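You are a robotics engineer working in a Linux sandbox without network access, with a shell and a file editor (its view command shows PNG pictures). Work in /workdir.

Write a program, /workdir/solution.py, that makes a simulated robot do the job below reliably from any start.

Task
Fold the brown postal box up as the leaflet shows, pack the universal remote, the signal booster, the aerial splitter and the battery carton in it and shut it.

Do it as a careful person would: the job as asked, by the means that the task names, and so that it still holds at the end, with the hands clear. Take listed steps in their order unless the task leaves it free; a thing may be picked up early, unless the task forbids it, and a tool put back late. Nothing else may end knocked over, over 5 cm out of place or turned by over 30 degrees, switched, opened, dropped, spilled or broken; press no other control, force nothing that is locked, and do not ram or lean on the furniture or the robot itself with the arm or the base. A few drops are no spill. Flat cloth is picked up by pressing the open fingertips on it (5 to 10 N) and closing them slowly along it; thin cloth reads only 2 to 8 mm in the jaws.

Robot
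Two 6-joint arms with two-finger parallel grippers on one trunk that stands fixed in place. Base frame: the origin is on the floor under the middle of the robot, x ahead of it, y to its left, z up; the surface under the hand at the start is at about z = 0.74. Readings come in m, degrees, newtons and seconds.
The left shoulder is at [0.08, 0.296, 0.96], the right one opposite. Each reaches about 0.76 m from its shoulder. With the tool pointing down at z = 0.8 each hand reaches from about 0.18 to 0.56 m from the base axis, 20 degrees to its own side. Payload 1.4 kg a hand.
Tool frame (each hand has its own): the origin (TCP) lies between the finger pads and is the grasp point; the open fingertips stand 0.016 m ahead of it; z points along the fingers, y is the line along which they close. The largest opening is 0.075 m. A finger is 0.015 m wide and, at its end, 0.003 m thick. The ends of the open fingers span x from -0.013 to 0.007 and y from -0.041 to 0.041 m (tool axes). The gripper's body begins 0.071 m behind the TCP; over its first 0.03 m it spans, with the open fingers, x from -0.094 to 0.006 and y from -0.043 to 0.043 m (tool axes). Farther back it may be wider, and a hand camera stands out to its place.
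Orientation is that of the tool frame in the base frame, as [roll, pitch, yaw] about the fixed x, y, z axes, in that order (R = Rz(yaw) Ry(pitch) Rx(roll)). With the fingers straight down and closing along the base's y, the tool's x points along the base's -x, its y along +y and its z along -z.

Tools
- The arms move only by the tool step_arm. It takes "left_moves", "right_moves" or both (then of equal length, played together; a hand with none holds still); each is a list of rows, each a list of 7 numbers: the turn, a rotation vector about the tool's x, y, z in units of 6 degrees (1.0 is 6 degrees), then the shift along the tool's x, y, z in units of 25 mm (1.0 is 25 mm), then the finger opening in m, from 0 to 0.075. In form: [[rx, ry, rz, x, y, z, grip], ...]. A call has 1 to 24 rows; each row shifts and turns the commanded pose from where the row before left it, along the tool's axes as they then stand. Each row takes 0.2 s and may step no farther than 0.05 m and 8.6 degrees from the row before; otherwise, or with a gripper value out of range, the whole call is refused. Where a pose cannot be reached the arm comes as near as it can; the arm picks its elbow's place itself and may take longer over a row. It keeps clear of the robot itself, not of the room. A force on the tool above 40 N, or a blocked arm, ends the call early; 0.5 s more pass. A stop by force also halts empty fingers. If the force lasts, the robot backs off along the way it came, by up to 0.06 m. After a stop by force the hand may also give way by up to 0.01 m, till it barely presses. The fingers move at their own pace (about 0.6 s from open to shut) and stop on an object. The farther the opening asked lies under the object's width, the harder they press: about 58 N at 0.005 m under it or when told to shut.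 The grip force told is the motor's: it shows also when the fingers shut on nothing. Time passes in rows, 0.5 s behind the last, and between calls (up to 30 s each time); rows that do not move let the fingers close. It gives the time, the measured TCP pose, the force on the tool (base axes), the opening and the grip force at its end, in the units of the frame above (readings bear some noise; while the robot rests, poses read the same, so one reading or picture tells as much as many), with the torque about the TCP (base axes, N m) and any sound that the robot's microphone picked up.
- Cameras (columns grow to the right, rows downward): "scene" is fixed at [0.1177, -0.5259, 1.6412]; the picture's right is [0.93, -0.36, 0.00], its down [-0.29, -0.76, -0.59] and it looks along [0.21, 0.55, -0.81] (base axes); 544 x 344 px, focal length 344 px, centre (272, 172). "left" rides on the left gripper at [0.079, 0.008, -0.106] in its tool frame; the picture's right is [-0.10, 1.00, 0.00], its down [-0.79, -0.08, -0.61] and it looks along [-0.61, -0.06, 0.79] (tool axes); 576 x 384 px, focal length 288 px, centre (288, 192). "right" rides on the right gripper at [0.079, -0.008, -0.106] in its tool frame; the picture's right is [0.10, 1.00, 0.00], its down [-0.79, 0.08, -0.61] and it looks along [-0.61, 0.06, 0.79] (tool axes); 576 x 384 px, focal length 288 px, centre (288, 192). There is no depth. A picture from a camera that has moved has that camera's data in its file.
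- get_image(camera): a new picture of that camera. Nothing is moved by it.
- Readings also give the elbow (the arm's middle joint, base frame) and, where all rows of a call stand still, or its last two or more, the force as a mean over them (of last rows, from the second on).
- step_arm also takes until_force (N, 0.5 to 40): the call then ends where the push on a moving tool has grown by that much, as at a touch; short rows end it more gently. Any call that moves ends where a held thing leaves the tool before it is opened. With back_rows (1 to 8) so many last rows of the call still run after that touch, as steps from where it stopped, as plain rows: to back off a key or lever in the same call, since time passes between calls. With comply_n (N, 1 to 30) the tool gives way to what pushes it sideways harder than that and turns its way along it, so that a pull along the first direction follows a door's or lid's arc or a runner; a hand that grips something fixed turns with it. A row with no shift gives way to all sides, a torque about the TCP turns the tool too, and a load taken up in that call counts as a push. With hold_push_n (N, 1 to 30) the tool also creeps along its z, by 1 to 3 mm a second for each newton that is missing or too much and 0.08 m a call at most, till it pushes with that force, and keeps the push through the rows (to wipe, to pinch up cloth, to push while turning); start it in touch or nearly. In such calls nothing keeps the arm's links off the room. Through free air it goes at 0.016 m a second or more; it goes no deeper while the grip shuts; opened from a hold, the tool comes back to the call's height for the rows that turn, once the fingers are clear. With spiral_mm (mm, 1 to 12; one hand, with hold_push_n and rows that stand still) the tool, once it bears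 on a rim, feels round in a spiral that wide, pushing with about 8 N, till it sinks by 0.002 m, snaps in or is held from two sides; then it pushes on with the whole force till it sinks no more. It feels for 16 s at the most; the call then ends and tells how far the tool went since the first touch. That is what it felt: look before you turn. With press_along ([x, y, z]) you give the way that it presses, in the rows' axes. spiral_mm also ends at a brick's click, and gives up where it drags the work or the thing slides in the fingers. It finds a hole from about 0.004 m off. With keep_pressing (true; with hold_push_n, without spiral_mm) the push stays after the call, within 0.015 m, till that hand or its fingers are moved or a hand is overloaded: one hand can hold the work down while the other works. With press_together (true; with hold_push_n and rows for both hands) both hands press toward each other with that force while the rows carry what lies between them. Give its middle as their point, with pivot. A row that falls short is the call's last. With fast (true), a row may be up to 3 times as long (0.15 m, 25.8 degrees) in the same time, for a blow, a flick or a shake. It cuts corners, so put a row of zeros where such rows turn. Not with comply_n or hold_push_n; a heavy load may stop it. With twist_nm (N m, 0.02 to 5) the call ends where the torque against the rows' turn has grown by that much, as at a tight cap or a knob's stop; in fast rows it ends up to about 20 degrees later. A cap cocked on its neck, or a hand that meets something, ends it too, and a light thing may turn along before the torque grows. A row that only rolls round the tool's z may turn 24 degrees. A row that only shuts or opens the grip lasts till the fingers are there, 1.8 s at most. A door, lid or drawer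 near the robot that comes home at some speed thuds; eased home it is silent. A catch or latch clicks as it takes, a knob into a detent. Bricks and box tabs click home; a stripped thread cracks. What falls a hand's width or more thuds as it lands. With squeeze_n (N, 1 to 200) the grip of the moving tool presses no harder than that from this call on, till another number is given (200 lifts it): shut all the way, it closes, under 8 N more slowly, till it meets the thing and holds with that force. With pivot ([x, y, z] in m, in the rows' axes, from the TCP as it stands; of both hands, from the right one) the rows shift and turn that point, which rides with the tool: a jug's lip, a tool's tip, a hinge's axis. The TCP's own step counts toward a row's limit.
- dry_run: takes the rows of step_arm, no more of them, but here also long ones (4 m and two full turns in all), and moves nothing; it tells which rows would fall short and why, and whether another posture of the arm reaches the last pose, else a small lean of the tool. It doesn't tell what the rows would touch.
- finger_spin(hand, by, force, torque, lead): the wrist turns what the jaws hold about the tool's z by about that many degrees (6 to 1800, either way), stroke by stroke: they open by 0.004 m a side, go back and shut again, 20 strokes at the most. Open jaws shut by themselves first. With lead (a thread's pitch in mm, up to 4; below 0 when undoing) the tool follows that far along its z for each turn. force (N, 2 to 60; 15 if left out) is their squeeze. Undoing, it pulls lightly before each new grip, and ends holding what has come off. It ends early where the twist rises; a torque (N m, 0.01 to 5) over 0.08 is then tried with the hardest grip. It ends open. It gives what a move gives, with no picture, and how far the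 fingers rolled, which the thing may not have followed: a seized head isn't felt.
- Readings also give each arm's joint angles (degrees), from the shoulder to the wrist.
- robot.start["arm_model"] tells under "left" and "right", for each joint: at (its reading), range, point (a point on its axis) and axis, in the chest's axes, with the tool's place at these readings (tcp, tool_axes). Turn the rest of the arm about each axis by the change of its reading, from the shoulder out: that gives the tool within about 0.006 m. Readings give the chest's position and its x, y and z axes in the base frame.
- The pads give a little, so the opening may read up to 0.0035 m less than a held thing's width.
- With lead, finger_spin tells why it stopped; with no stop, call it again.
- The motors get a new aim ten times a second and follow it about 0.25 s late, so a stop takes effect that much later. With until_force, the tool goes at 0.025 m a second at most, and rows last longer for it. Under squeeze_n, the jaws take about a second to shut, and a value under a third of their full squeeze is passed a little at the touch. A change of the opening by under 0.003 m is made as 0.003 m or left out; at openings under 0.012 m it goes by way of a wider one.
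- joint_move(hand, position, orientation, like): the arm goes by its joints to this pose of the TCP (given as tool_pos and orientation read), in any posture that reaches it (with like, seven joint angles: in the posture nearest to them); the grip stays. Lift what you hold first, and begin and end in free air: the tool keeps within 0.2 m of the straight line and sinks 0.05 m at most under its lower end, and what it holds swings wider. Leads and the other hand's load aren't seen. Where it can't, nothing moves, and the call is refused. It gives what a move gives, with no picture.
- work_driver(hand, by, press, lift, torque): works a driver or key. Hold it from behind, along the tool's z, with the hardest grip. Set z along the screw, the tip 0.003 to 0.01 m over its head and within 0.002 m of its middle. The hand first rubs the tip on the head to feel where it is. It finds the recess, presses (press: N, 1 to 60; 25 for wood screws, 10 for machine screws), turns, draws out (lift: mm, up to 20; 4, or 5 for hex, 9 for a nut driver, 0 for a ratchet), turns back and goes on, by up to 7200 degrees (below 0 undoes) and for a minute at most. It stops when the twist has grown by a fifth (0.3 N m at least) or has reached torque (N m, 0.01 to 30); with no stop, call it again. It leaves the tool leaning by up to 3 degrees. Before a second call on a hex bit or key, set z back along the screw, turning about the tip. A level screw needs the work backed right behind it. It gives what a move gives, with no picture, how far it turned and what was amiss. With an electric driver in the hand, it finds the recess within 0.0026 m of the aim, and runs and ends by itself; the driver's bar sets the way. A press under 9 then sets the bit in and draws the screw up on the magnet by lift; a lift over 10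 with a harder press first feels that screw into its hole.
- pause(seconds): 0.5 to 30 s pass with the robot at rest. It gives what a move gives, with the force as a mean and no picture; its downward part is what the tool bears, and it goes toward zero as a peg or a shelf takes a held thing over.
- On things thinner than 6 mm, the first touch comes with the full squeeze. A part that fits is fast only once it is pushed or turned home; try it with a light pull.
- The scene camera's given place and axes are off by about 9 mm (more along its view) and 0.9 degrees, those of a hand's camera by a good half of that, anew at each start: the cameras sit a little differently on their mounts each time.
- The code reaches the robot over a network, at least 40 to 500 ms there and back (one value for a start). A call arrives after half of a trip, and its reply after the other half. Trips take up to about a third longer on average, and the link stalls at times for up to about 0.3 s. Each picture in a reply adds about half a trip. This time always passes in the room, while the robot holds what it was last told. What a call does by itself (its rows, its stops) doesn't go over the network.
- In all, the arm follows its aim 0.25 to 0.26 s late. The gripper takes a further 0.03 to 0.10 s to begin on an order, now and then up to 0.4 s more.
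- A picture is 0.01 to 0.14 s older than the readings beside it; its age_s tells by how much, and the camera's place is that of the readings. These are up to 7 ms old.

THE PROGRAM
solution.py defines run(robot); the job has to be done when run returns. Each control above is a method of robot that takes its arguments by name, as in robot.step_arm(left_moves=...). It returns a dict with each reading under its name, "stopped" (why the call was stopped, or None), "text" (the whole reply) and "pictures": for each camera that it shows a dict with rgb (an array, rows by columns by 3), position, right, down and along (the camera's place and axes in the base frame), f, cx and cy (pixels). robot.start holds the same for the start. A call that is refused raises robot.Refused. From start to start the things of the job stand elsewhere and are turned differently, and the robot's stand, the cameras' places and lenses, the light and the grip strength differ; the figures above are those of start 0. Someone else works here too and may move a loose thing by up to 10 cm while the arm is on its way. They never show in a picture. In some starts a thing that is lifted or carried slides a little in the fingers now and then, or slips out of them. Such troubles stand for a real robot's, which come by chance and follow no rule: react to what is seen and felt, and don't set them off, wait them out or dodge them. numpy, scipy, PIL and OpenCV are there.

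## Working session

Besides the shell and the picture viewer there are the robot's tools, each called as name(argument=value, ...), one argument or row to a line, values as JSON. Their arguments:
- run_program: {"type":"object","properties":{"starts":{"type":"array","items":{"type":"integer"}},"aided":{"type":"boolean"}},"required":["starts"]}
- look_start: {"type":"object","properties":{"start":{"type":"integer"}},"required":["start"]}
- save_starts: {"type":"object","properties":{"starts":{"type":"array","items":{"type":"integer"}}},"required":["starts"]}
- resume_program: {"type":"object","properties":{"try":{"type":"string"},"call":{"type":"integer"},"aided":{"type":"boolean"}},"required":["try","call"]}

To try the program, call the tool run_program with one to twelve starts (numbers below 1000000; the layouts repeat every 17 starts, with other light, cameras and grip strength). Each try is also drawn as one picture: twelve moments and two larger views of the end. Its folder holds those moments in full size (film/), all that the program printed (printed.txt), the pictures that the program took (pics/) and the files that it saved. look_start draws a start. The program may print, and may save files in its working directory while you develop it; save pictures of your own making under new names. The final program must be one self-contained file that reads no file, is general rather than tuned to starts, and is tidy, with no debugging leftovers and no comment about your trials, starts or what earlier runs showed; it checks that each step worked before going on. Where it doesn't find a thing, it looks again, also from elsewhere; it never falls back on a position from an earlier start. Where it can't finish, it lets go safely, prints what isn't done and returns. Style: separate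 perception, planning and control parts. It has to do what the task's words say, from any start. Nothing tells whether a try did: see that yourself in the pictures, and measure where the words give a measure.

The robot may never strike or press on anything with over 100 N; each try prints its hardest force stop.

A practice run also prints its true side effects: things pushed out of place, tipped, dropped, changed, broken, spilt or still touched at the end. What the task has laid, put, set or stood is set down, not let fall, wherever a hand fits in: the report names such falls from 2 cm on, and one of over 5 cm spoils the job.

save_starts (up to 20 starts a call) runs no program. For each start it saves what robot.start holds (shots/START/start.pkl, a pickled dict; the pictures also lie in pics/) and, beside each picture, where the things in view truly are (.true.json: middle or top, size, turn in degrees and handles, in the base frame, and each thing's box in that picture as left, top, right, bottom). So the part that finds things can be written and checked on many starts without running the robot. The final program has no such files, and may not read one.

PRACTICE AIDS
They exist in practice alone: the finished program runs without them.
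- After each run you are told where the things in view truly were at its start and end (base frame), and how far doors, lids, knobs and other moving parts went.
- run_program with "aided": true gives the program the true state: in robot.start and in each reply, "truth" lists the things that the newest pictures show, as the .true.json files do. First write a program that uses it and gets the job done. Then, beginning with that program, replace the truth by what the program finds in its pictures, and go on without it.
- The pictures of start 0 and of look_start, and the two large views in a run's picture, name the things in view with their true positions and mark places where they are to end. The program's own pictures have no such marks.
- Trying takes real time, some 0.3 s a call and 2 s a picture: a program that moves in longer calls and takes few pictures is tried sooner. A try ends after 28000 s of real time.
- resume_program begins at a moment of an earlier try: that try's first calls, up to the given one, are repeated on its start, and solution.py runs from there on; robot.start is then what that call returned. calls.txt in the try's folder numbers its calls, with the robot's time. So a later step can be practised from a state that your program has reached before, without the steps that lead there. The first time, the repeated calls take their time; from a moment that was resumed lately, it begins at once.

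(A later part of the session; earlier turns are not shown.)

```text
truly, at the start (base frame, m): brown postal box middle [0.494, -0.02, 0.741], turned 163.0 degrees; universal remote middle [0.619, 0.35, 0.749], turned 53.0 degrees; brown postal box inside top [0.493, -0.021, 0.743], turned 163.0 degrees; signal booster middle [0.547, -0.428, 0.751], turned -12.0 degrees; aerial splitter middle [0.775, -0.311, 0.748], turned -102.0 degrees; battery carton middle [0.389, 0.297, 0.748], turned 36.0 degrees; brown postal box right front ear middle [0.403, 0.119, 0.741], turned to -0.0 degrees (shut 90.0, open 0.0); brown postal box right side middle [0.373, 0.016, 0.741], turned to 0.0 degrees (shut 90.0, open 0.0); brown postal box right back ear middle [0.343, -0.085, 0.741], turned to 0.0 degrees (shut 90.0, open 0.0); brown postal box front wall middle [0.524, 0.082, 0.741], turned to -0.0 degrees (shut 90.0, open 0.0); brown postal box wall top middle [0.532, 0.109, 0.741], turned to -0.0 degrees (shut 90.0, open 0.0); brown postal box inner wall middle [0.54, 0.135, 0.741], turned to -0.0 degrees (shut 90.0, open 0.0); brown postal box back wall middle [0.463, -0.122, 0.741], turned to -0.0 degrees (shut 90.0, open 0.0); brown postal box lid flap middle [0.407, -0.311, 0.741], turned to 0.0 degrees (shut 90.0, open 0.0); brown postal box right lid wing middle [0.323, -0.188, 0.741], turned to 0.0 degrees (shut 90.0, open 0.0); brown postal box left front ear middle [0.645, 0.047, 0.741], turned to -0.0 degrees (shut 90.0, open 0.0)
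truly, at the end (base frame, m): brown postal box middle [0.412, 0.02, 0.741], turned 179.0 degrees; universal remote middle [0.418, 0.05, 0.752], turned 87.0 degrees; brown postal box inside top [0.412, 0.018, 0.743], turned 179.0 degrees; aerial splitter middle [0.351, -0.003, 0.751], turned -92.0 degrees; battery carton middle [0.393, -0.009, 0.751], turned -1.0 degrees; brown postal box wall top middle [0.414, 0.098, 0.79], turned to 91.2 degrees (shut 90.0, open 0.0); brown postal box front wall middle [0.414, 0.102, 0.766], turned to 89.4 degrees (shut 90.0, open 0.0); brown postal box inner wall middle [0.414, 0.095, 0.766], turned to 87.9 degrees (shut 90.0, open 0.0); brown postal box lid flap middle [0.414, 0.09, 0.767], turned to 85.9 degrees (shut 90.0, open 0.0); brown postal box back wall middle [0.411, -0.063, 0.766], turned to 87.5 degrees (shut 90.0, open 0.0); brown postal box right side middle [0.311, 0.022, 0.766], turned to 90.0 degrees (shut 90.0, open 0.0); brown postal box lid middle [0.412, 0.013, 0.789], turned to 93.8 degrees (shut 90.0, open 0.0); brown postal box left side middle [0.514, 0.018, 0.766], turned to 89.9 degrees (shut 90.0, open 0.0)
truly, parts that move: brown postal box right front ear turns from 90 (shut) to 0 (open) degrees: -0 at the start, -69.9 to 151.3 on the way, 89.6 at the end; brown postal box right side turns from 90 (shut) to 0 (open) degrees: 0 at the start, 0 to 158.3 on the way, 90 at the end; brown postal box right back ear turns from 90 (shut) to 0 (open) degrees: 0 at the start, -69.9 to 162.6 on the way, 89.4 at the end; brown postal box front wall turns from 90 (shut) to 0 (open) degrees: -0 at the start, -0.1 to 90.5 on the way, 89.4 at the end; brown postal box wall top turns from 90 (shut) to 0 (open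) degrees: -0 at the start, -0 to 97.6 on the way, 91.2 at the end; brown postal box inner wall turns from 90 (shut) to 0 (open) degrees: -0 at the start, -0 to 109.6 on the way, 87.9 at the end; brown postal box back wall turns from 90 (shut) to 0 (open) degrees: -0 at the start, -0 to 90.5 on the way, 87.5 at the end; brown postal box lid flap turns from 90 (shut) to 0 (open) degrees: 0 at the start, 0 to 122.4 on the way, 85.9 at the end
The box is folded, packed and shut.

start 258: the program ran to its end; ended at 861 s after 486 calls; force stops 0; side effects: none; picture: runs/141_start258/film.png
truly, at the start (base frame, m): brown postal box middle [0.416, -0.015, 0.741], turned 144.0 degrees; universal remote middle [0.456, 0.324, 0.749], turned 77.0 degrees; brown postal box inside top [0.415, -0.016, 0.743], turned 144.0 degrees; signal booster middle [0.535, -0.367, 0.751], turned -104.0 degrees; aerial splitter middle [0.405, -0.43, 0.748], turned 140.0 degrees; battery carton middle [0.327, 0.412, 0.748], turned -145.0 degrees; brown postal box right side middle [0.313, 0.059, 0.741], turned to 0.0 degrees (shut 90.0, open 0.0); brown postal box right front ear middle [0.377, 0.146, 0.741], turned to -0.0 degrees (shut 90.0, open 0.0); brown postal box lid middle [0.294, -0.182, 0.741], turned to -0.0 degrees (shut 90.0, open 0.0); brown postal box back wall middle [0.353, -0.101, 0.741], turned to -0.0 degrees (shut 90.0, open 0.0); brown postal box right back ear middle [0.251, -0.026, 0.741], turned to 0.0 degrees (shut 90.0, open 0.0); brown postal box front wall middle [0.478, 0.071, 0.741], turned to -0.0 degrees (shut 90.0, open 0.0); brown postal box right lid wing middle [0.198, -0.117, 0.741], turned to 0.0 degrees (shut 90.0,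 open 0.0); brown postal box wall top middle [0.494, 0.094, 0.741], turned to -0.0 degrees (shut 90.0, open 0.0); brown postal box inner wall middle [0.511, 0.116, 0.741], turned to -0.0 degrees (shut 90.0, open 0.0); brown postal box left lid wing middle [0.385, -0.253, 0.741], turned to 0.0 degrees (shut 90.0, open 0.0)
truly, at the end (base frame, m): brown postal box middle [0.418, 0.033, 0.741], turned 179.0 degrees; universal remote middle [0.423, 0.064, 0.752], turned 87.0 degrees; brown postal box wall top middle [0.42, 0.112, 0.79], turned to 90.8 degrees (shut 90.0, open 0.0); brown postal box front wall middle [0.42, 0.115, 0.766], turned to 89.4 degrees (shut 90.0, open 0.0); brown postal box inner wall middle [0.42, 0.108, 0.766], turned to 88.4 degrees (shut 90.0, open 0.0); brown postal box lid flap middle [0.42, 0.104, 0.769], turned to 87.3 degrees (shut 90.0, open 0.0); brown postal box right side middle [0.316, 0.036, 0.766], turned to 89.3 degrees (shut 90.0, open 0.0); brown postal box right lid wing middle [0.321, 0.032, 0.771], turned to 91.0 degrees (shut 90.0, open 0.0); brown postal box back wall middle [0.416, -0.049, 0.766], turned to 88.1 degrees (shut 90.0, open 0.0); brown postal box lid middle [0.418, 0.027, 0.79], turned to 92.5 degrees (shut 90.0, open 0.0); brown postal box left side middle [0.52, 0.031, 0.766], turned to 89.3 degrees (shut 90.0, open 0.0)
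truly, parts that move: brown postal box right side turns from 90 (shut) to 0 (open) degrees: 0 at the start, 0 to 157.7 on the way, 89.3 at the end; brown postal box right front ear turns from 90 (shut) to 0 (open) degrees: -0 at the start, -68 to 157.3 on the way, 89.6 at the end; brown postal box lid turns from 90 (shut) to 0 (open) degrees: -0 at the start, -2.9 to 92.5 on the way, 92.5 at the end; brown postal box back wall turns from 90 (shut) to 0 (open) degrees: -0 at the start, -0 to 90.5 on the way, 88.1 at the end; brown postal box right back ear turns from 90 (shut) to 0 (open) degrees: 0 at the start, -68 to 159.2 on the way, 89.5 at the end; brown postal box front wall turns from 90 (shut) to 0 (open) degrees: -0 at the start, -0.1 to 90.5 on the way, 89.4 at the end; brown postal box right lid wing turns from 90 (shut) to 0 (open) degrees: 0 at the start, 0 to 165.6 on the way, 91 at the end; brown postal box wall top turns from 90 (shut) to 0 (open) degrees: -0 at the start, -0 to 97.3 on the way, 90.8 at the end
The box is folded, packed and shut.

start 259: the program ran to its end; ended at 898 s after 511 calls; force stops 0; side effects: none; picture: runs/141_start259/film.png
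truly, at the start (base frame, m): brown postal box middle [0.48, 0.056, 0.741], turned 172.0 degrees; universal remote middle [0.419, 0.32, 0.749], turned 147.0 degrees; brown postal box inside top [0.48, 0.054, 0.743], turned 172.0 degrees; signal booster middle [0.597, -0.412, 0.751], turned 109.0 degrees; aerial splitter middle [0.45, -0.407, 0.748], turned 167.0 degrees; battery carton middle [0.384, 0.442, 0.748], turned -27.0 degrees; brown postal box right lid wing middle [0.336, -0.136, 0.741], turned to 0.0 degrees (shut 90.0, open 0.0); brown postal box right side middle [0.355, 0.073, 0.741], turned to 0.0 degrees (shut 90.0, open 0.0); brown postal box right front ear middle [0.37, 0.18, 0.741], turned to -0.0 degrees (shut 90.0, open 0.0); brown postal box lid middle [0.451, -0.149, 0.741], turned to 0.0 degrees (shut 90.0, open 0.0); brown postal box lid flap middle [0.437, -0.245, 0.741], turned to 0.0 degrees (shut 90.0, open 0.0); brown postal box right back ear middle [0.34, -0.031, 0.741], turned to 0.0 degrees (shut 90.0, open 0.0); brown postal box back wall middle [0.465, -0.049, 0.741], turned to -0.0 degrees (shut 90.0, open 0.0); brown postal box front wall middle [0.495, 0.161, 0.741], turned to -0.0 degrees (shut 90.0, open 0.0); brown postal box wall top middle [0.499, 0.189, 0.741], turned to -0.0 degrees (shut 90.0, open 0.0); brown postal box left lid wing middle [0.565, -0.169, 0.741], turned to 0.0 degrees (shut 90.0, open 0.0)
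truly, at the end (base frame, m): brown postal box middle [0.409, 0.023, 0.741], turned -179.0 degrees; universal remote middle [0.413, 0.052, 0.752], turned 89.0 degrees; brown postal box inside top [0.409, 0.021, 0.743], turned -179.0 degrees; signal booster middle [0.457, -0.009, 0.754], turned 92.0 degrees; aerial splitter middle [0.347, -0.001, 0.751], turned 90.0 degrees; battery carton middle [0.389, -0.005, 0.751], turned 0.0 degrees; brown postal box wall top middle [0.408, 0.102, 0.79], turned to 92.0 degrees (shut 90.0, open 0.0); brown postal box front wall middle [0.408, 0.105, 0.766], turned to 89.4 degrees (shut 90.0, open 0.0); brown postal box inner wall middle [0.408, 0.098, 0.766], turned to 87.2 degrees (shut 90.0, open 0.0); brown postal box lid flap middle [0.408, 0.093, 0.765], turned to 85.2 degrees (shut 90.0, open 0.0); brown postal box right back ear middle [0.336, -0.056, 0.766], turned to 89.4 degrees (shut 90.0, open 0.0); brown postal box back wall middle [0.411, -0.059, 0.766], turned to 87.6 degrees (shut 90.0, open 0.0); brown postal box right side middle [0.308, 0.022, 0.766], turned to 89.8 degrees (shut 90.0, open 0.0); brown postal box lid middle [0.409, 0.016, 0.788], turned to 94.5 degrees (shut 90.0, open 0.0); brown postal box left side middle [0.511, 0.025, 0.766], turned to 89.6 degrees (shut 90.0, open 0.0)
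truly, parts that move: brown postal box right lid wing turns from 90 (shut) to 0 (open) degrees: 0 at the start, 0 to 164.1 on the way, 90.8 at the end; brown postal box right side turns from 90 (shut) to 0 (open) degrees: 0 at the start, 0 to 158.2 on the way, 89.8 at the end; brown postal box right front ear turns from 90 (shut) to 0 (open) degrees: -0 at the start, -69.6 to 153.2 on the way, 89.6 at the end; brown postal box lid turns from 90 (shut) to 0 (open) degrees: 0 at the start, -2.8 to 94.5 on the way, 94.5 at the end; brown postal box lid flap turns from 90 (shut) to 0 (open) degrees: 0 at the start, 0 to 120.3 on the way, 85.2 at the end; brown postal box right back ear turns from 90 (shut) to 0 (open) degrees: 0 at the start, -69.6 to 166.9 on the way, 89.4 at the end; brown postal box back wall turns from 90 (shut) to 0 (open) degrees: -0 at the start, -0.1 to 90.5 on the way, 87.6 at the end; brown postal box front wall turns from 90 (shut) to 0 (open) degrees: -0 at the start, -0.1 to 90.8 on the way, 89.4 at the end
The box is folded, packed and shut.

start 260: the program ran to its end; ended at 1076 s after 530 calls; force stops 0; side effects: none; picture: runs/141_start260/film.png
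truly, at the start (base frame, m): brown postal box middle [0.462, 0.125, 0.741], turned 144.0 degrees; universal remote middle [0.465, 0.396, 0.749], turned -81.0 degrees; brown postal box inside top [0.461, 0.124, 0.743], turned 144.0 degrees; signal booster middle [0.347, -0.259, 0.751], turned 83.0 degrees; aerial splitter middle [0.572, -0.388, 0.748], turned -14.0 degrees; battery carton middle [0.631, 0.327, 0.748], turned -41.0 degrees; brown postal box right side middle [0.36, 0.2, 0.741], turned to 0.0 degrees (shut 90.0, open 0.0); brown postal box right back ear middle [0.298, 0.115, 0.741], turned to 0.0 degrees (shut 90.0, open 0.0); brown postal box lid flap middle [0.282, -0.119, 0.741], turned to 0.0 degrees (shut 90.0, open 0.0); brown postal box right front ear middle [0.424, 0.287, 0.741], turned to -0.0 degrees (shut 90.0, open 0.0); brown postal box lid middle [0.339, -0.041, 0.741], turned to -0.0 degrees (shut 90.0, open 0.0); brown postal box left lid wing middle [0.431, -0.113, 0.741], turned to 0.0 degrees (shut 90.0, open 0.0); brown postal box back wall middle [0.399, 0.04, 0.741], turned to -0.0 degrees (shut 90.0, open 0.0); brown postal box right lid wing middle [0.244, 0.025, 0.741], turned to 0.0 degrees (shut 90.0, open 0.0); brown postal box front wall middle [0.525, 0.211, 0.741], turned to -0.0 degrees (shut 90.0, open 0.0); brown postal box wall top middle [0.541, 0.233, 0.741], turned to -0.0 degrees (shut 90.0, open 0.0)
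truly, at the end (base frame, m): brown postal box middle [0.393, 0.051, 0.741], turned -180.0 degrees; universal remote middle [0.398, 0.082, 0.752], turned -90.0 degrees; brown postal box inside top [0.393, 0.049, 0.743], turned -180.0 degrees; aerial splitter middle [0.327, 0.025, 0.751], turned -89.0 degrees; battery carton middle [0.373, 0.022, 0.751], turned 0.0 degrees; brown postal box wall top middle [0.392, 0.13, 0.79], turned to 91.5 degrees (shut 90.0, open 0.0); brown postal box front wall middle [0.392, 0.133, 0.766], turned to 89.4 degrees (shut 90.0, open 0.0); brown postal box inner wall middle [0.392, 0.126, 0.766], turned to 87.6 degrees (shut 90.0, open 0.0); brown postal box lid flap middle [0.392, 0.122, 0.768], turned to 87.0 degrees (shut 90.0, open 0.0); brown postal box right side middle [0.291, 0.051, 0.766], turned to 90.1 degrees (shut 90.0, open 0.0); brown postal box lid middle [0.393, 0.045, 0.789], turned to 92.8 degrees (shut 90.0, open 0.0); brown postal box back wall middle [0.393, -0.031, 0.766], turned to 88.1 degrees (shut 90.0, open 0.0); brown postal box left side middle [0.494, 0.051, 0.766], turned to 89.4 degrees (shut 90.0, open 0.0)
truly, parts that move: brown postal box right side turns from 90 (shut) to 0 (open) degrees: 0 at the start, 0 to 158 on the way, 90.1 at the end; brown postal box right back ear turns from 90 (shut) to 0 (open) degrees: 0 at the start, -68.9 to 160.2 on the way, 89.5 at the end; brown postal box lid flap turns from 90 (shut) to 0 (open) degrees: 0 at the start, 0 to 122.4 on the way, 87 at the end; brown postal box right front ear turns from 90 (shut) to 0 (open) degrees: -0 at the start, -69 to 150.1 on the way, 89.6 at the end; brown postal box lid turns from 90 (shut) to 0 (open) degrees: -0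 at the start, -2.8 to 92.8 on the way, 92.8 at the end; brown postal box left lid wing turns from 90 (shut) to 0 (open) degrees: 0 at the start, 0 to 172 on the way, 96.9 at the end; brown postal box back wall turns from 90 (shut) to 0 (open) degrees: -0 at the start, -0 to 90.5 on the way, 88.1 at the end; brown postal box right lid wing turns from 90 (shut) to 0 (open) degrees: 0 at the start, 0 to 163.7 on the way, 91 at the end
The box is folded, packed and shut.

start 261: the program ran to its end; ended at 925 s after 518 calls; force stops 0; side effects: none; picture: runs/141_start261/film.png
truly, at the start (base frame, m): brown postal box middle [0.461, 0.094, 0.741], turned 163.0 degrees; universal remote middle [0.282, 0.493, 0.749], turned -175.0 degrees; brown postal box inside top [0.46, 0.092, 0.743], turned 163.0 degrees; signal booster middle [0.4, -0.316, 0.751], turned -91.0 degrees; aerial splitter middle [0.292, -0.272, 0.748], turned -33.0 degrees; battery carton middle [0.551, 0.384, 0.748], turned 138.0 degrees; brown postal box right lid wing middle [0.289, -0.074, 0.741], turned to 0.0 degrees (shut 90.0, open 0.0); brown postal box lid middle [0.401, -0.105, 0.741], turned to 0.0 degrees (shut 90.0, open 0.0); brown postal box lid flap middle [0.373, -0.197, 0.741], turned to 0.0 degrees (shut 90.0, open 0.0); brown postal box right back ear middle [0.309, 0.029, 0.741], turned to 0.0 degrees (shut 90.0, open 0.0); brown postal box back wall middle [0.43, -0.008, 0.741], turned to -0.0 degrees (shut 90.0, open 0.0); brown postal box right front ear middle [0.371, 0.233, 0.741], turned to -0.0 degrees (shut 90.0, open 0.0); brown postal box left lid wing middle [0.511, -0.141, 0.741], turned to 0.0 degrees (shut 90.0, open 0.0); brown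 postal box right side middle [0.34, 0.13, 0.741], turned to 0.0 degrees (shut 90.0, open 0.0); brown postal box wall top middle [0.499, 0.223, 0.741], turned to -0.0 degrees (shut 90.0, open 0.0); brown postal box inner wall middle [0.507, 0.249, 0.741], turned to -0.0 degrees (shut 90.0, open 0.0)
truly, at the end (base frame, m): brown postal box middle [0.387, 0.052, 0.741], turned 180.0 degrees; universal remote middle [0.389, 0.082, 0.752], turned 91.0 degrees; brown postal box inside top [0.387, 0.05, 0.743], turned 180.0 degrees; signal booster middle [0.425, 0.018, 0.754], turned -90.0 degrees; aerial splitter middle [0.328, 0.027, 0.751], turned -90.0 degrees; battery carton middle [0.367, 0.02, 0.751], turned -180.0 degrees; brown postal box wall top middle [0.388, 0.13, 0.79], turned to 91.5 degrees (shut 90.0, open 0.0); brown postal box front wall middle [0.388, 0.134, 0.766], turned to 89.4 degrees (shut 90.0, open 0.0); brown postal box lid flap middle [0.388, 0.122, 0.775], turned to 88.4 degrees (shut 90.0, open 0.0); brown postal box inner wall middle [0.388, 0.127, 0.766], turned to 87.6 degrees (shut 90.0, open 0.0); brown postal box right side middle [0.286, 0.052, 0.766], turned to 90.2 degrees (shut 90.0, open 0.0); brown postal box lid middle [0.387, 0.045, 0.793], turned to 90.9 degrees (shut 90.0, open 0.0); brown postal box back wall middle [0.387, -0.031, 0.766], turned to 87.3 degrees (shut 90.0, open 0.0); brown postal box left side middle [0.489, 0.051, 0.766], turned to 89.5 degrees (shut 90.0, open 0.0)
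truly, parts that move: brown postal box right lid wing turns from 90 (shut) to 0 (open) degrees: 0 at the start, 0 to 162.9 on the way, 90.5 at the end; brown postal box lid turns from 90 (shut) to 0 (open) degrees: 0 at the start, -2.8 to 90.9 on the way, 90.9 at the end; brown postal box lid flap turns from 90 (shut) to 0 (open) degrees: 0 at the start, 0 to 128.9 on the way, 88.4 at the end; brown postal box right back ear turns from 90 (shut) to 0 (open) degrees: 0 at the start, -68 to 162.1 on the way, 89.4 at the end; brown postal box back wall turns from 90 (shut) to 0 (open) degrees: -0 at the start, -0 to 90.5 on the way, 87.3 at the end; brown postal box right front ear turns from 90 (shut) to 0 (open) degrees: -0 at the start, -68.1 to 149.5 on the way, 89.6 at the end; brown postal box left lid wing turns from 90 (shut) to 0 (open) degrees: 0 at the start, 0 to 172 on the way, 96.3 at the end; brown postal box right side turns from 90 (shut) to 0 (open) degrees: 0 at the start, 0 to 157.7 on the way, 90.2 at the end
The box is folded, packed and shut.

start 262: the program ran to its end; ended at 1006 s after 554 calls; force stops 0; side effects: none; picture: runs/141_start262/film.png
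truly, at the start (base frame, m): brown postal box middle [0.467, -0.047, 0.741], turned -179.0 degrees; universal remote middle [0.653, 0.247, 0.749], turned -47.0 degrees; brown postal box inside top [0.467, -0.048, 0.743], turned -179.0 degrees; signal booster middle [0.535, -0.536, 0.751], turned 4.0 degrees; aerial splitter middle [0.481, -0.442, 0.748], turned 26.0 degrees; battery carton middle [0.398, 0.268, 0.748], turned 91.0 degrees; brown postal box right front ear middle [0.339, 0.059, 0.741], turned to -0.0 degrees (shut 90.0, open 0.0); brown postal box right lid wing middle [0.354, -0.259, 0.741], turned to 0.0 degrees (shut 90.0, open 0.0); brown postal box right back ear middle [0.342, -0.154, 0.741], turned to 0.0 degrees (shut 90.0, open 0.0); brown postal box right side middle [0.34, -0.048, 0.741], turned to 0.0 degrees (shut 90.0, open 0.0); brown postal box wall top middle [0.465, 0.087, 0.741], turned to -0.0 degrees (shut 90.0, open 0.0); brown postal box front wall middle [0.465, 0.06, 0.741], turned to -0.0 degrees (shut 90.0, open 0.0); brown postal box inner wall middle [0.464, 0.115, 0.741], turned to -0.0 degrees (shut 90.0, open 0.0); brown postal box lid middle [0.47, -0.254, 0.741], turned to 0.0 degrees (shut 90.0, open 0.0); brown postal box back wall middle [0.468, -0.153, 0.741], turned to -0.0 degrees (shut 90.0, open 0.0); brown postal box lid flap middle [0.471, -0.35, 0.741], turned to 0.0 degrees (shut 90.0, open 0.0)
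truly, at the end (base frame, m): brown postal box middle [0.404, 0.009, 0.741], turned 179.0 degrees; universal remote middle [0.41, 0.039, 0.752], turned -92.0 degrees; brown postal box wall top middle [0.405, 0.087, 0.79], turned to 91.7 degrees (shut 90.0, open 0.0); brown postal box front wall middle [0.405, 0.091, 0.766], turned to 89.4 degrees (shut 90.0, open 0.0); brown postal box inner wall middle [0.405, 0.084, 0.766], turned to 87.4 degrees (shut 90.0, open 0.0); brown postal box lid flap middle [0.405, 0.079, 0.769], turned to 86.7 degrees (shut 90.0, open 0.0); brown postal box back wall middle [0.402, -0.074, 0.766], turned to 87.5 degrees (shut 90.0, open 0.0); brown postal box right side middle [0.302, 0.011, 0.766], turned to 90.1 degrees (shut 90.0, open 0.0); brown postal box lid middle [0.404, 0.002, 0.79], turned to 93.0 degrees (shut 90.0, open 0.0); brown postal box left side middle [0.505, 0.007, 0.766], turned to 90.1 degrees (shut 90.0, open 0.0)
truly, parts that move: brown postal box right front ear turns from 90 (shut) to 0 (open) degrees: -0 at the start, -72 to 149.1 on the way, 89.6 at the end; brown postal box right lid wing turns from 90 (shut) to 0 (open) degrees: 0 at the start, 0 to 166.4 on the way, 90.5 at the end; brown postal box right back ear turns from 90 (shut) to 0 (open) degrees: 0 at the start, -71.9 to 161.1 on the way, 89.4 at the end; brown postal box right side turns from 90 (shut) to 0 (open) degrees: 0 at the start, 0 to 158.9 on the way, 90.1 at the end; brown postal box wall top turns from 90 (shut) to 0 (open) degrees: -0 at the start, -0 to 97.5 on the way, 91.7 at the end; brown postal box front wall turns from 90 (shut) to 0 (open) degrees: -0 at the start, -0.1 to 90.5 on the way, 89.4 at the end; brown postal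 box inner wall turns from 90 (shut) to 0 (open) degrees: -0 at the start, -0 to 110 on the way, 87.4 at the end; brown postal box lid turns from 90 (shut) to 0 (open) degrees: 0 at the start, -2.8 to 93.1 on the way, 93 at the end
The box is folded, packed and shut.

start 263: the program ran to its end; ended at 1117 s after 548 calls; force stops 0; side effects: none; picture: runs/141_start263/film.png
truly, at the start (base frame, m): brown postal box middle [0.484, -0.038, 0.741], turned 166.0 degrees; universal remote middle [0.585, 0.243, 0.749], turned -122.0 degrees; brown postal box inside top [0.484, -0.04, 0.743], turned 166.0 degrees; signal booster middle [0.361, -0.453, 0.751], turned -3.0 degrees; aerial splitter middle [0.636, -0.262, 0.748], turned -102.0 degrees; battery carton middle [0.351, 0.227, 0.748], turned 82.0 degrees; brown postal box right lid wing middle [0.32, -0.213, 0.741], turned to 0.0 degrees (shut 90.0, open 0.0); brown postal box right front ear middle [0.389, 0.097, 0.741], turned to -0.0 degrees (shut 90.0, open 0.0); brown postal box lid middle [0.433, -0.239, 0.741], turned to 0.0 degrees (shut 90.0, open 0.0); brown postal box right back ear middle [0.336, -0.109, 0.741], turned to 0.0 degrees (shut 90.0, open 0.0); brown postal box right side middle [0.362, -0.007, 0.741], turned to 0.0 degrees (shut 90.0, open 0.0); brown postal box lid flap middle [0.409, -0.332, 0.741], turned to 0.0 degrees (shut 90.0, open 0.0); brown postal box back wall middle [0.458, -0.141, 0.741], turned to -0.0 degrees (shut 90.0, open 0.0); brown postal box front wall middle [0.511, 0.065, 0.741], turned to -0.0 degrees (shut 90.0, open 0.0); brown postal box wall top middle [0.518, 0.092, 0.741], turned to -0.0 degrees (shut 90.0, open 0.0);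 brown postal box inner wall middle [0.524, 0.119, 0.741], turned to -0.0 degrees (shut 90.0, open 0.0)
truly, at the end (base frame, m): brown postal box middle [0.383, 0.039, 0.741], turned -180.0 degrees; universal remote middle [0.39, 0.071, 0.752], turned -91.0 degrees; brown postal box wall top middle [0.383, 0.118, 0.79], turned to 92.5 degrees (shut 90.0, open 0.0); brown postal box front wall middle [0.383, 0.121, 0.766], turned to 89.4 degrees (shut 90.0, open 0.0); brown postal box inner wall middle [0.383, 0.114, 0.766], turned to 86.6 degrees (shut 90.0, open 0.0); brown postal box lid flap middle [0.383, 0.109, 0.769], turned to 86.6 degrees (shut 90.0, open 0.0); brown postal box right side middle [0.282, 0.039, 0.766], turned to 89.9 degrees (shut 90.0, open 0.0); brown postal box back wall middle [0.383, -0.044, 0.766], turned to 87.5 degrees (shut 90.0, open 0.0); brown postal box lid middle [0.383, 0.032, 0.79], turned to 93.1 degrees (shut 90.0, open 0.0); brown postal box left side middle [0.485, 0.039, 0.766], turned to 89.6 degrees (shut 90.0, open 0.0)
truly, parts that move: brown postal box right lid wing turns from 90 (shut) to 0 (open) degrees: 0 at the start, 0 to 163.9 on the way, 90.3 at the end; brown postal box right front ear turns from 90 (shut) to 0 (open) degrees: -0 at the start, -70.8 to 148.7 on the way, 89.6 at the end; brown postal box lid turns from 90 (shut) to 0 (open) degrees: 0 at the start, -2.9 to 93.1 on the way, 93.1 at the end; brown postal box right back ear turns from 90 (shut) to 0 (open) degrees: 0 at the start, -70.7 to 165.4 on the way, 89.4 at the end; brown postal box right side turns from 90 (shut) to 0 (open) degrees: 0 at the start, 0 to 158.5 on the way, 89.9 at the end; brown postal box lid flap turns from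 90 (shut) to 0 (open) degrees: 0 at the start, 0 to 120.6 on the way, 86.6 at the end; brown postal box back wall turns from 90 (shut) to 0 (open) degrees: -0 at the start, -0 to 90.5 on the way, 87.5 at the end; brown postal box front wall turns from 90 (shut) to 0 (open) degrees: -0 at the start, -0.1 to 90.8 on the way, 89.4 at the end
packing the aerial splitter: the aerial splitter slipped out of the fingers
The box is folded, packed and shut.

start 264: the program ran to its end; ended at 888 s after 527 calls; force stops 0; side effects: none; picture: runs/141_start264/film.png
truly, at the start (base frame, m): brown postal box middle [0.499, 0.039, 0.741], turned 167.0 degrees; universal remote middle [0.713, 0.33, 0.749], turned 151.0 degrees; brown postal box inside top [0.499, 0.038, 0.743], turned 167.0 degrees; signal booster middle [0.583, -0.364, 0.751], turned 38.0 degrees; aerial splitter middle [0.352, -0.393, 0.748], turned 171.0 degrees; battery carton middle [0.468, 0.328, 0.748], turned -60.0 degrees; brown postal box right lid wing middle [0.337, -0.138, 0.741], turned to 0.0 degrees (shut 90.0, open 0.0); brown postal box right side middle [0.376, 0.069, 0.741], turned to 0.0 degrees (shut 90.0, open 0.0); brown postal box lid middle [0.451, -0.162, 0.741], turned to 0.0 degrees (shut 90.0, open 0.0); brown postal box right front ear middle [0.401, 0.173, 0.741], turned to -0.0 degrees (shut 90.0, open 0.0); brown postal box right back ear middle [0.352, -0.034, 0.741], turned to 0.0 degrees (shut 90.0, open 0.0); brown postal box lid flap middle [0.428, -0.256, 0.741], turned to 0.0 degrees (shut 90.0, open 0.0); brown postal box back wall middle [0.474, -0.064, 0.741], turned to -0.0 degrees (shut 90.0, open 0.0); brown postal box left lid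 wing middle [0.563, -0.192, 0.741], turned to 0.0 degrees (shut 90.0, open 0.0); brown postal box front wall middle [0.524, 0.143, 0.741], turned to -0.0 degrees (shut 90.0, open 0.0); brown postal box wall top middle [0.53, 0.17, 0.741], turned to -0.0 degrees (shut 90.0, open 0.0)
truly, at the end (base frame, m): brown postal box middle [0.389, 0.042, 0.741], turned 179.0 degrees; universal remote middle [0.392, 0.072, 0.752], turned 90.0 degrees; brown postal box inside top [0.389, 0.041, 0.743], turned 179.0 degrees; brown postal box wall top middle [0.39, 0.121, 0.791], turned to 83.7 degrees (shut 90.0, open 0.0); brown postal box front wall middle [0.39, 0.124, 0.766], turned to 89.4 degrees (shut 90.0, open 0.0); brown postal box inner wall middle [0.39, 0.117, 0.767], turned to 95.4 degrees (shut 90.0, open 0.0); brown postal box lid flap middle [0.39, 0.112, 0.768], turned to 86.2 degrees (shut 90.0, open 0.0); brown postal box right side middle [0.287, 0.044, 0.766], turned to 89.4 degrees (shut 90.0, open 0.0); brown postal box lid middle [0.389, 0.035, 0.789], turned to 93.5 degrees (shut 90.0, open 0.0); brown postal box back wall middle [0.388, -0.04, 0.766], turned to 87.5 degrees (shut 90.0, open 0.0); brown postal box left side middle [0.491, 0.041, 0.766], turned to 89.4 degrees (shut 90.0, open 0.0)
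truly, parts that move: brown postal box right lid wing turns from 90 (shut) to 0 (open) degrees: 0 at the start, 0 to 164 on the way, 90.1 at the end; brown postal box right side turns from 90 (shut) to 0 (open) degrees: 0 at the start, 0 to 159.4 on the way, 89.4 at the end; brown postal box lid turns from 90 (shut) to 0 (open) degrees: 0 at the start, -2.8 to 93.5 on the way, 93.5 at the end; brown postal box right front ear turns from 90 (shut) to 0 (open) degrees: -0 at the start, -73.5 to 149.9 on the way, 89.6 at the end; brown postal box right back ear turns from 90 (shut) to 0 (open) degrees: 0 at the start, -73.4 to 163.6 on the way, 89.6 at the end; brown postal box lid flap turns from 90 (shut) to 0 (open) degrees: 0 at the start, 0 to 124.8 on the way, 86.2 at the end; brown postal box back wall turns from 90 (shut) to 0 (open) degrees: -0 at the start, -0.2 to 90.5 on the way, 87.5 at the end; brown postal box left lid wing turns from 90 (shut) to 0 (open) degrees: 0 at the start, 0 to 172 on the way, 87.8 at the end
The box is folded, packed and shut.

start 265: the program ran to its end; ended at 1003 s after 538 calls; force stops 0; side effects: none; picture: runs/141_start265/film.png
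truly, at the start (base frame, m): brown postal box middle [0.477, 0.044, 0.741], turned -21.0 degrees; universal remote middle [0.414, 0.371, 0.749], turned 121.0 degrees; brown postal box inside top [0.477, 0.046, 0.743], turned -21.0 degrees; signal booster middle [0.53, -0.235, 0.751], turned -69.0 degrees; aerial splitter middle [0.345, -0.188, 0.748], turned -57.0 degrees; battery carton middle [0.512, 0.483, 0.748], turned -163.0 degrees; brown postal box left front ear middle [0.32, -0.01, 0.741], turned to -0.0 degrees (shut 90.0, open 0.0); brown postal box left back ear middle [0.398, 0.189, 0.741], turned to 0.0 degrees (shut 90.0, open 0.0); brown postal box inner wall middle [0.418, -0.106, 0.741], turned to -0.0 degrees (shut 90.0, open 0.0); brown postal box wall top middle [0.428, -0.081, 0.741], turned to -0.0 degrees (shut 90.0, open 0.0); brown postal box front wall middle [0.438, -0.055, 0.741], turned to -0.0 degrees (shut 90.0, open 0.0); brown postal box left lid wing middle [0.446, 0.282, 0.741], turned to 0.0 degrees (shut 90.0, open 0.0); brown postal box left side middle [0.359, 0.09, 0.741], turned to 0.0 degrees (shut 90.0, open 0.0); brown postal box back wall middle [0.516, 0.143, 0.741], turned to -0.0 degrees (shut 90.0, open 0.0); brown postal box lid middle [0.553, 0.237, 0.741], turned to 0.0 degrees (shut 90.0, open 0.0); brown postal box right front ear middle [0.555, -0.102, 0.741], turned to -0.0 degrees (shut 90.0, open 0.0)
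truly, at the end (base frame, m): brown postal box middle [0.409, -0.059, 0.741], turned -1.0 degrees; brown postal box wall top middle [0.407, -0.138, 0.79], turned to 91.2 degrees (shut 90.0, open 0.0); brown postal box front wall middle [0.407, -0.141, 0.766], turned to 89.4 degrees (shut 90.0, open 0.0); brown postal box inner wall middle [0.407, -0.134, 0.766], turned to 88.0 degrees (shut 90.0, open 0.0); brown postal box lid flap middle [0.407, -0.129, 0.768], turned to 86.3 degrees (shut 90.0, open 0.0); brown postal box left side middle [0.307, -0.057, 0.766], turned to 89.4 degrees (shut 90.0, open 0.0); brown postal box left lid wing middle [0.312, -0.053, 0.77], turned to 91.2 degrees (shut 90.0, open 0.0); brown postal box lid middle [0.409, -0.052, 0.789], turned to 93.4 degrees (shut 90.0, open 0.0); brown postal box back wall middle [0.41, 0.023, 0.766], turned to 87.5 degrees (shut 90.0, open 0.0); brown postal box right side middle [0.51, -0.061, 0.766], turned to 89.4 degrees (shut 90.0, open 0.0)
truly, parts that move: brown postal box left front ear turns from 90 (shut) to 0 (open) degrees: -0 at the start, -62 to 154.7 on the way, 89.6 at the end; brown postal box left back ear turns from 90 (shut) to 0 (open) degrees: 0 at the start, -62 to 161.7 on the way, 89.4 at the end; brown postal box inner wall turns from 90 (shut) to 0 (open) degrees: -0 at the start, -0 to 110 on the way, 88 at the end; brown postal box wall top turns from 90 (shut) to 0 (open) degrees: -0 at the start, -0 to 98.1 on the way, 91.2 at the end; brown postal box front wall turns from 90 (shut) to 0 (open) degrees: -0 at the start, -0 to 90.8 on the way, 89.4 at the end; brown postal box left lid wing turns from 90 (shut) to 0 (open) degrees: 0 at the start, 0 to 164.6 on the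 way, 91.2 at the end; brown postal box left side turns from 90 (shut) to 0 (open) degrees: 0 at the start, 0 to 155.9 on the way, 89.4 at the end; brown postal box back wall turns from 90 (shut) to 0 (open) degrees: -0 at the start, -0 to 90.5 on the way, 87.5 at the end
The box is folded, packed and shut.
```

```bash
cd /workdir; cat tmp/ends.py; python tmp/ends.py 141; ls runs/141_start254/film
```

```text
"""ends.py RUN : for each start, the picture after the last packing and the last picture."""
import sys,glob,os,cv2,numpy as np
rows=[]
for d in sorted(glob.glob(f'/workdir/runs/{sys.argv[1]}_start*')):
    p=sorted(glob.glob(d+'/pics/*.png'),key=lambda f:int(os.path.basename(f).split('_')[0]))
    k=int(sys.argv[2]) if len(sys.argv)>2 else 6
    ims=[cv2.resize(cv2.imread(f),(384,256),interpolation=cv2.INTER_AREA) for f in (p[-k],p[-1])]
    cv2.putText(ims[0],d.split('start')[1],(5,22),0,0.8,(0,255,255),2)
    rows.append(np.hstack(ims))
while len(rows)%2: rows.append(0*rows[0])
cv2.imwrite('/workdir/tmp/v.png',np.vstack([np.hstack(rows[i:i+2]) for i in range(0,len(rows),2)]))
00_0s.png
01_31s.png
02_71s.png
03_123s.png
04_173s.png
05_245s.png
06_342s.png
07_476s.png
08_658s.png
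09_771s.png
10_906s.png
11_1058s.png
```

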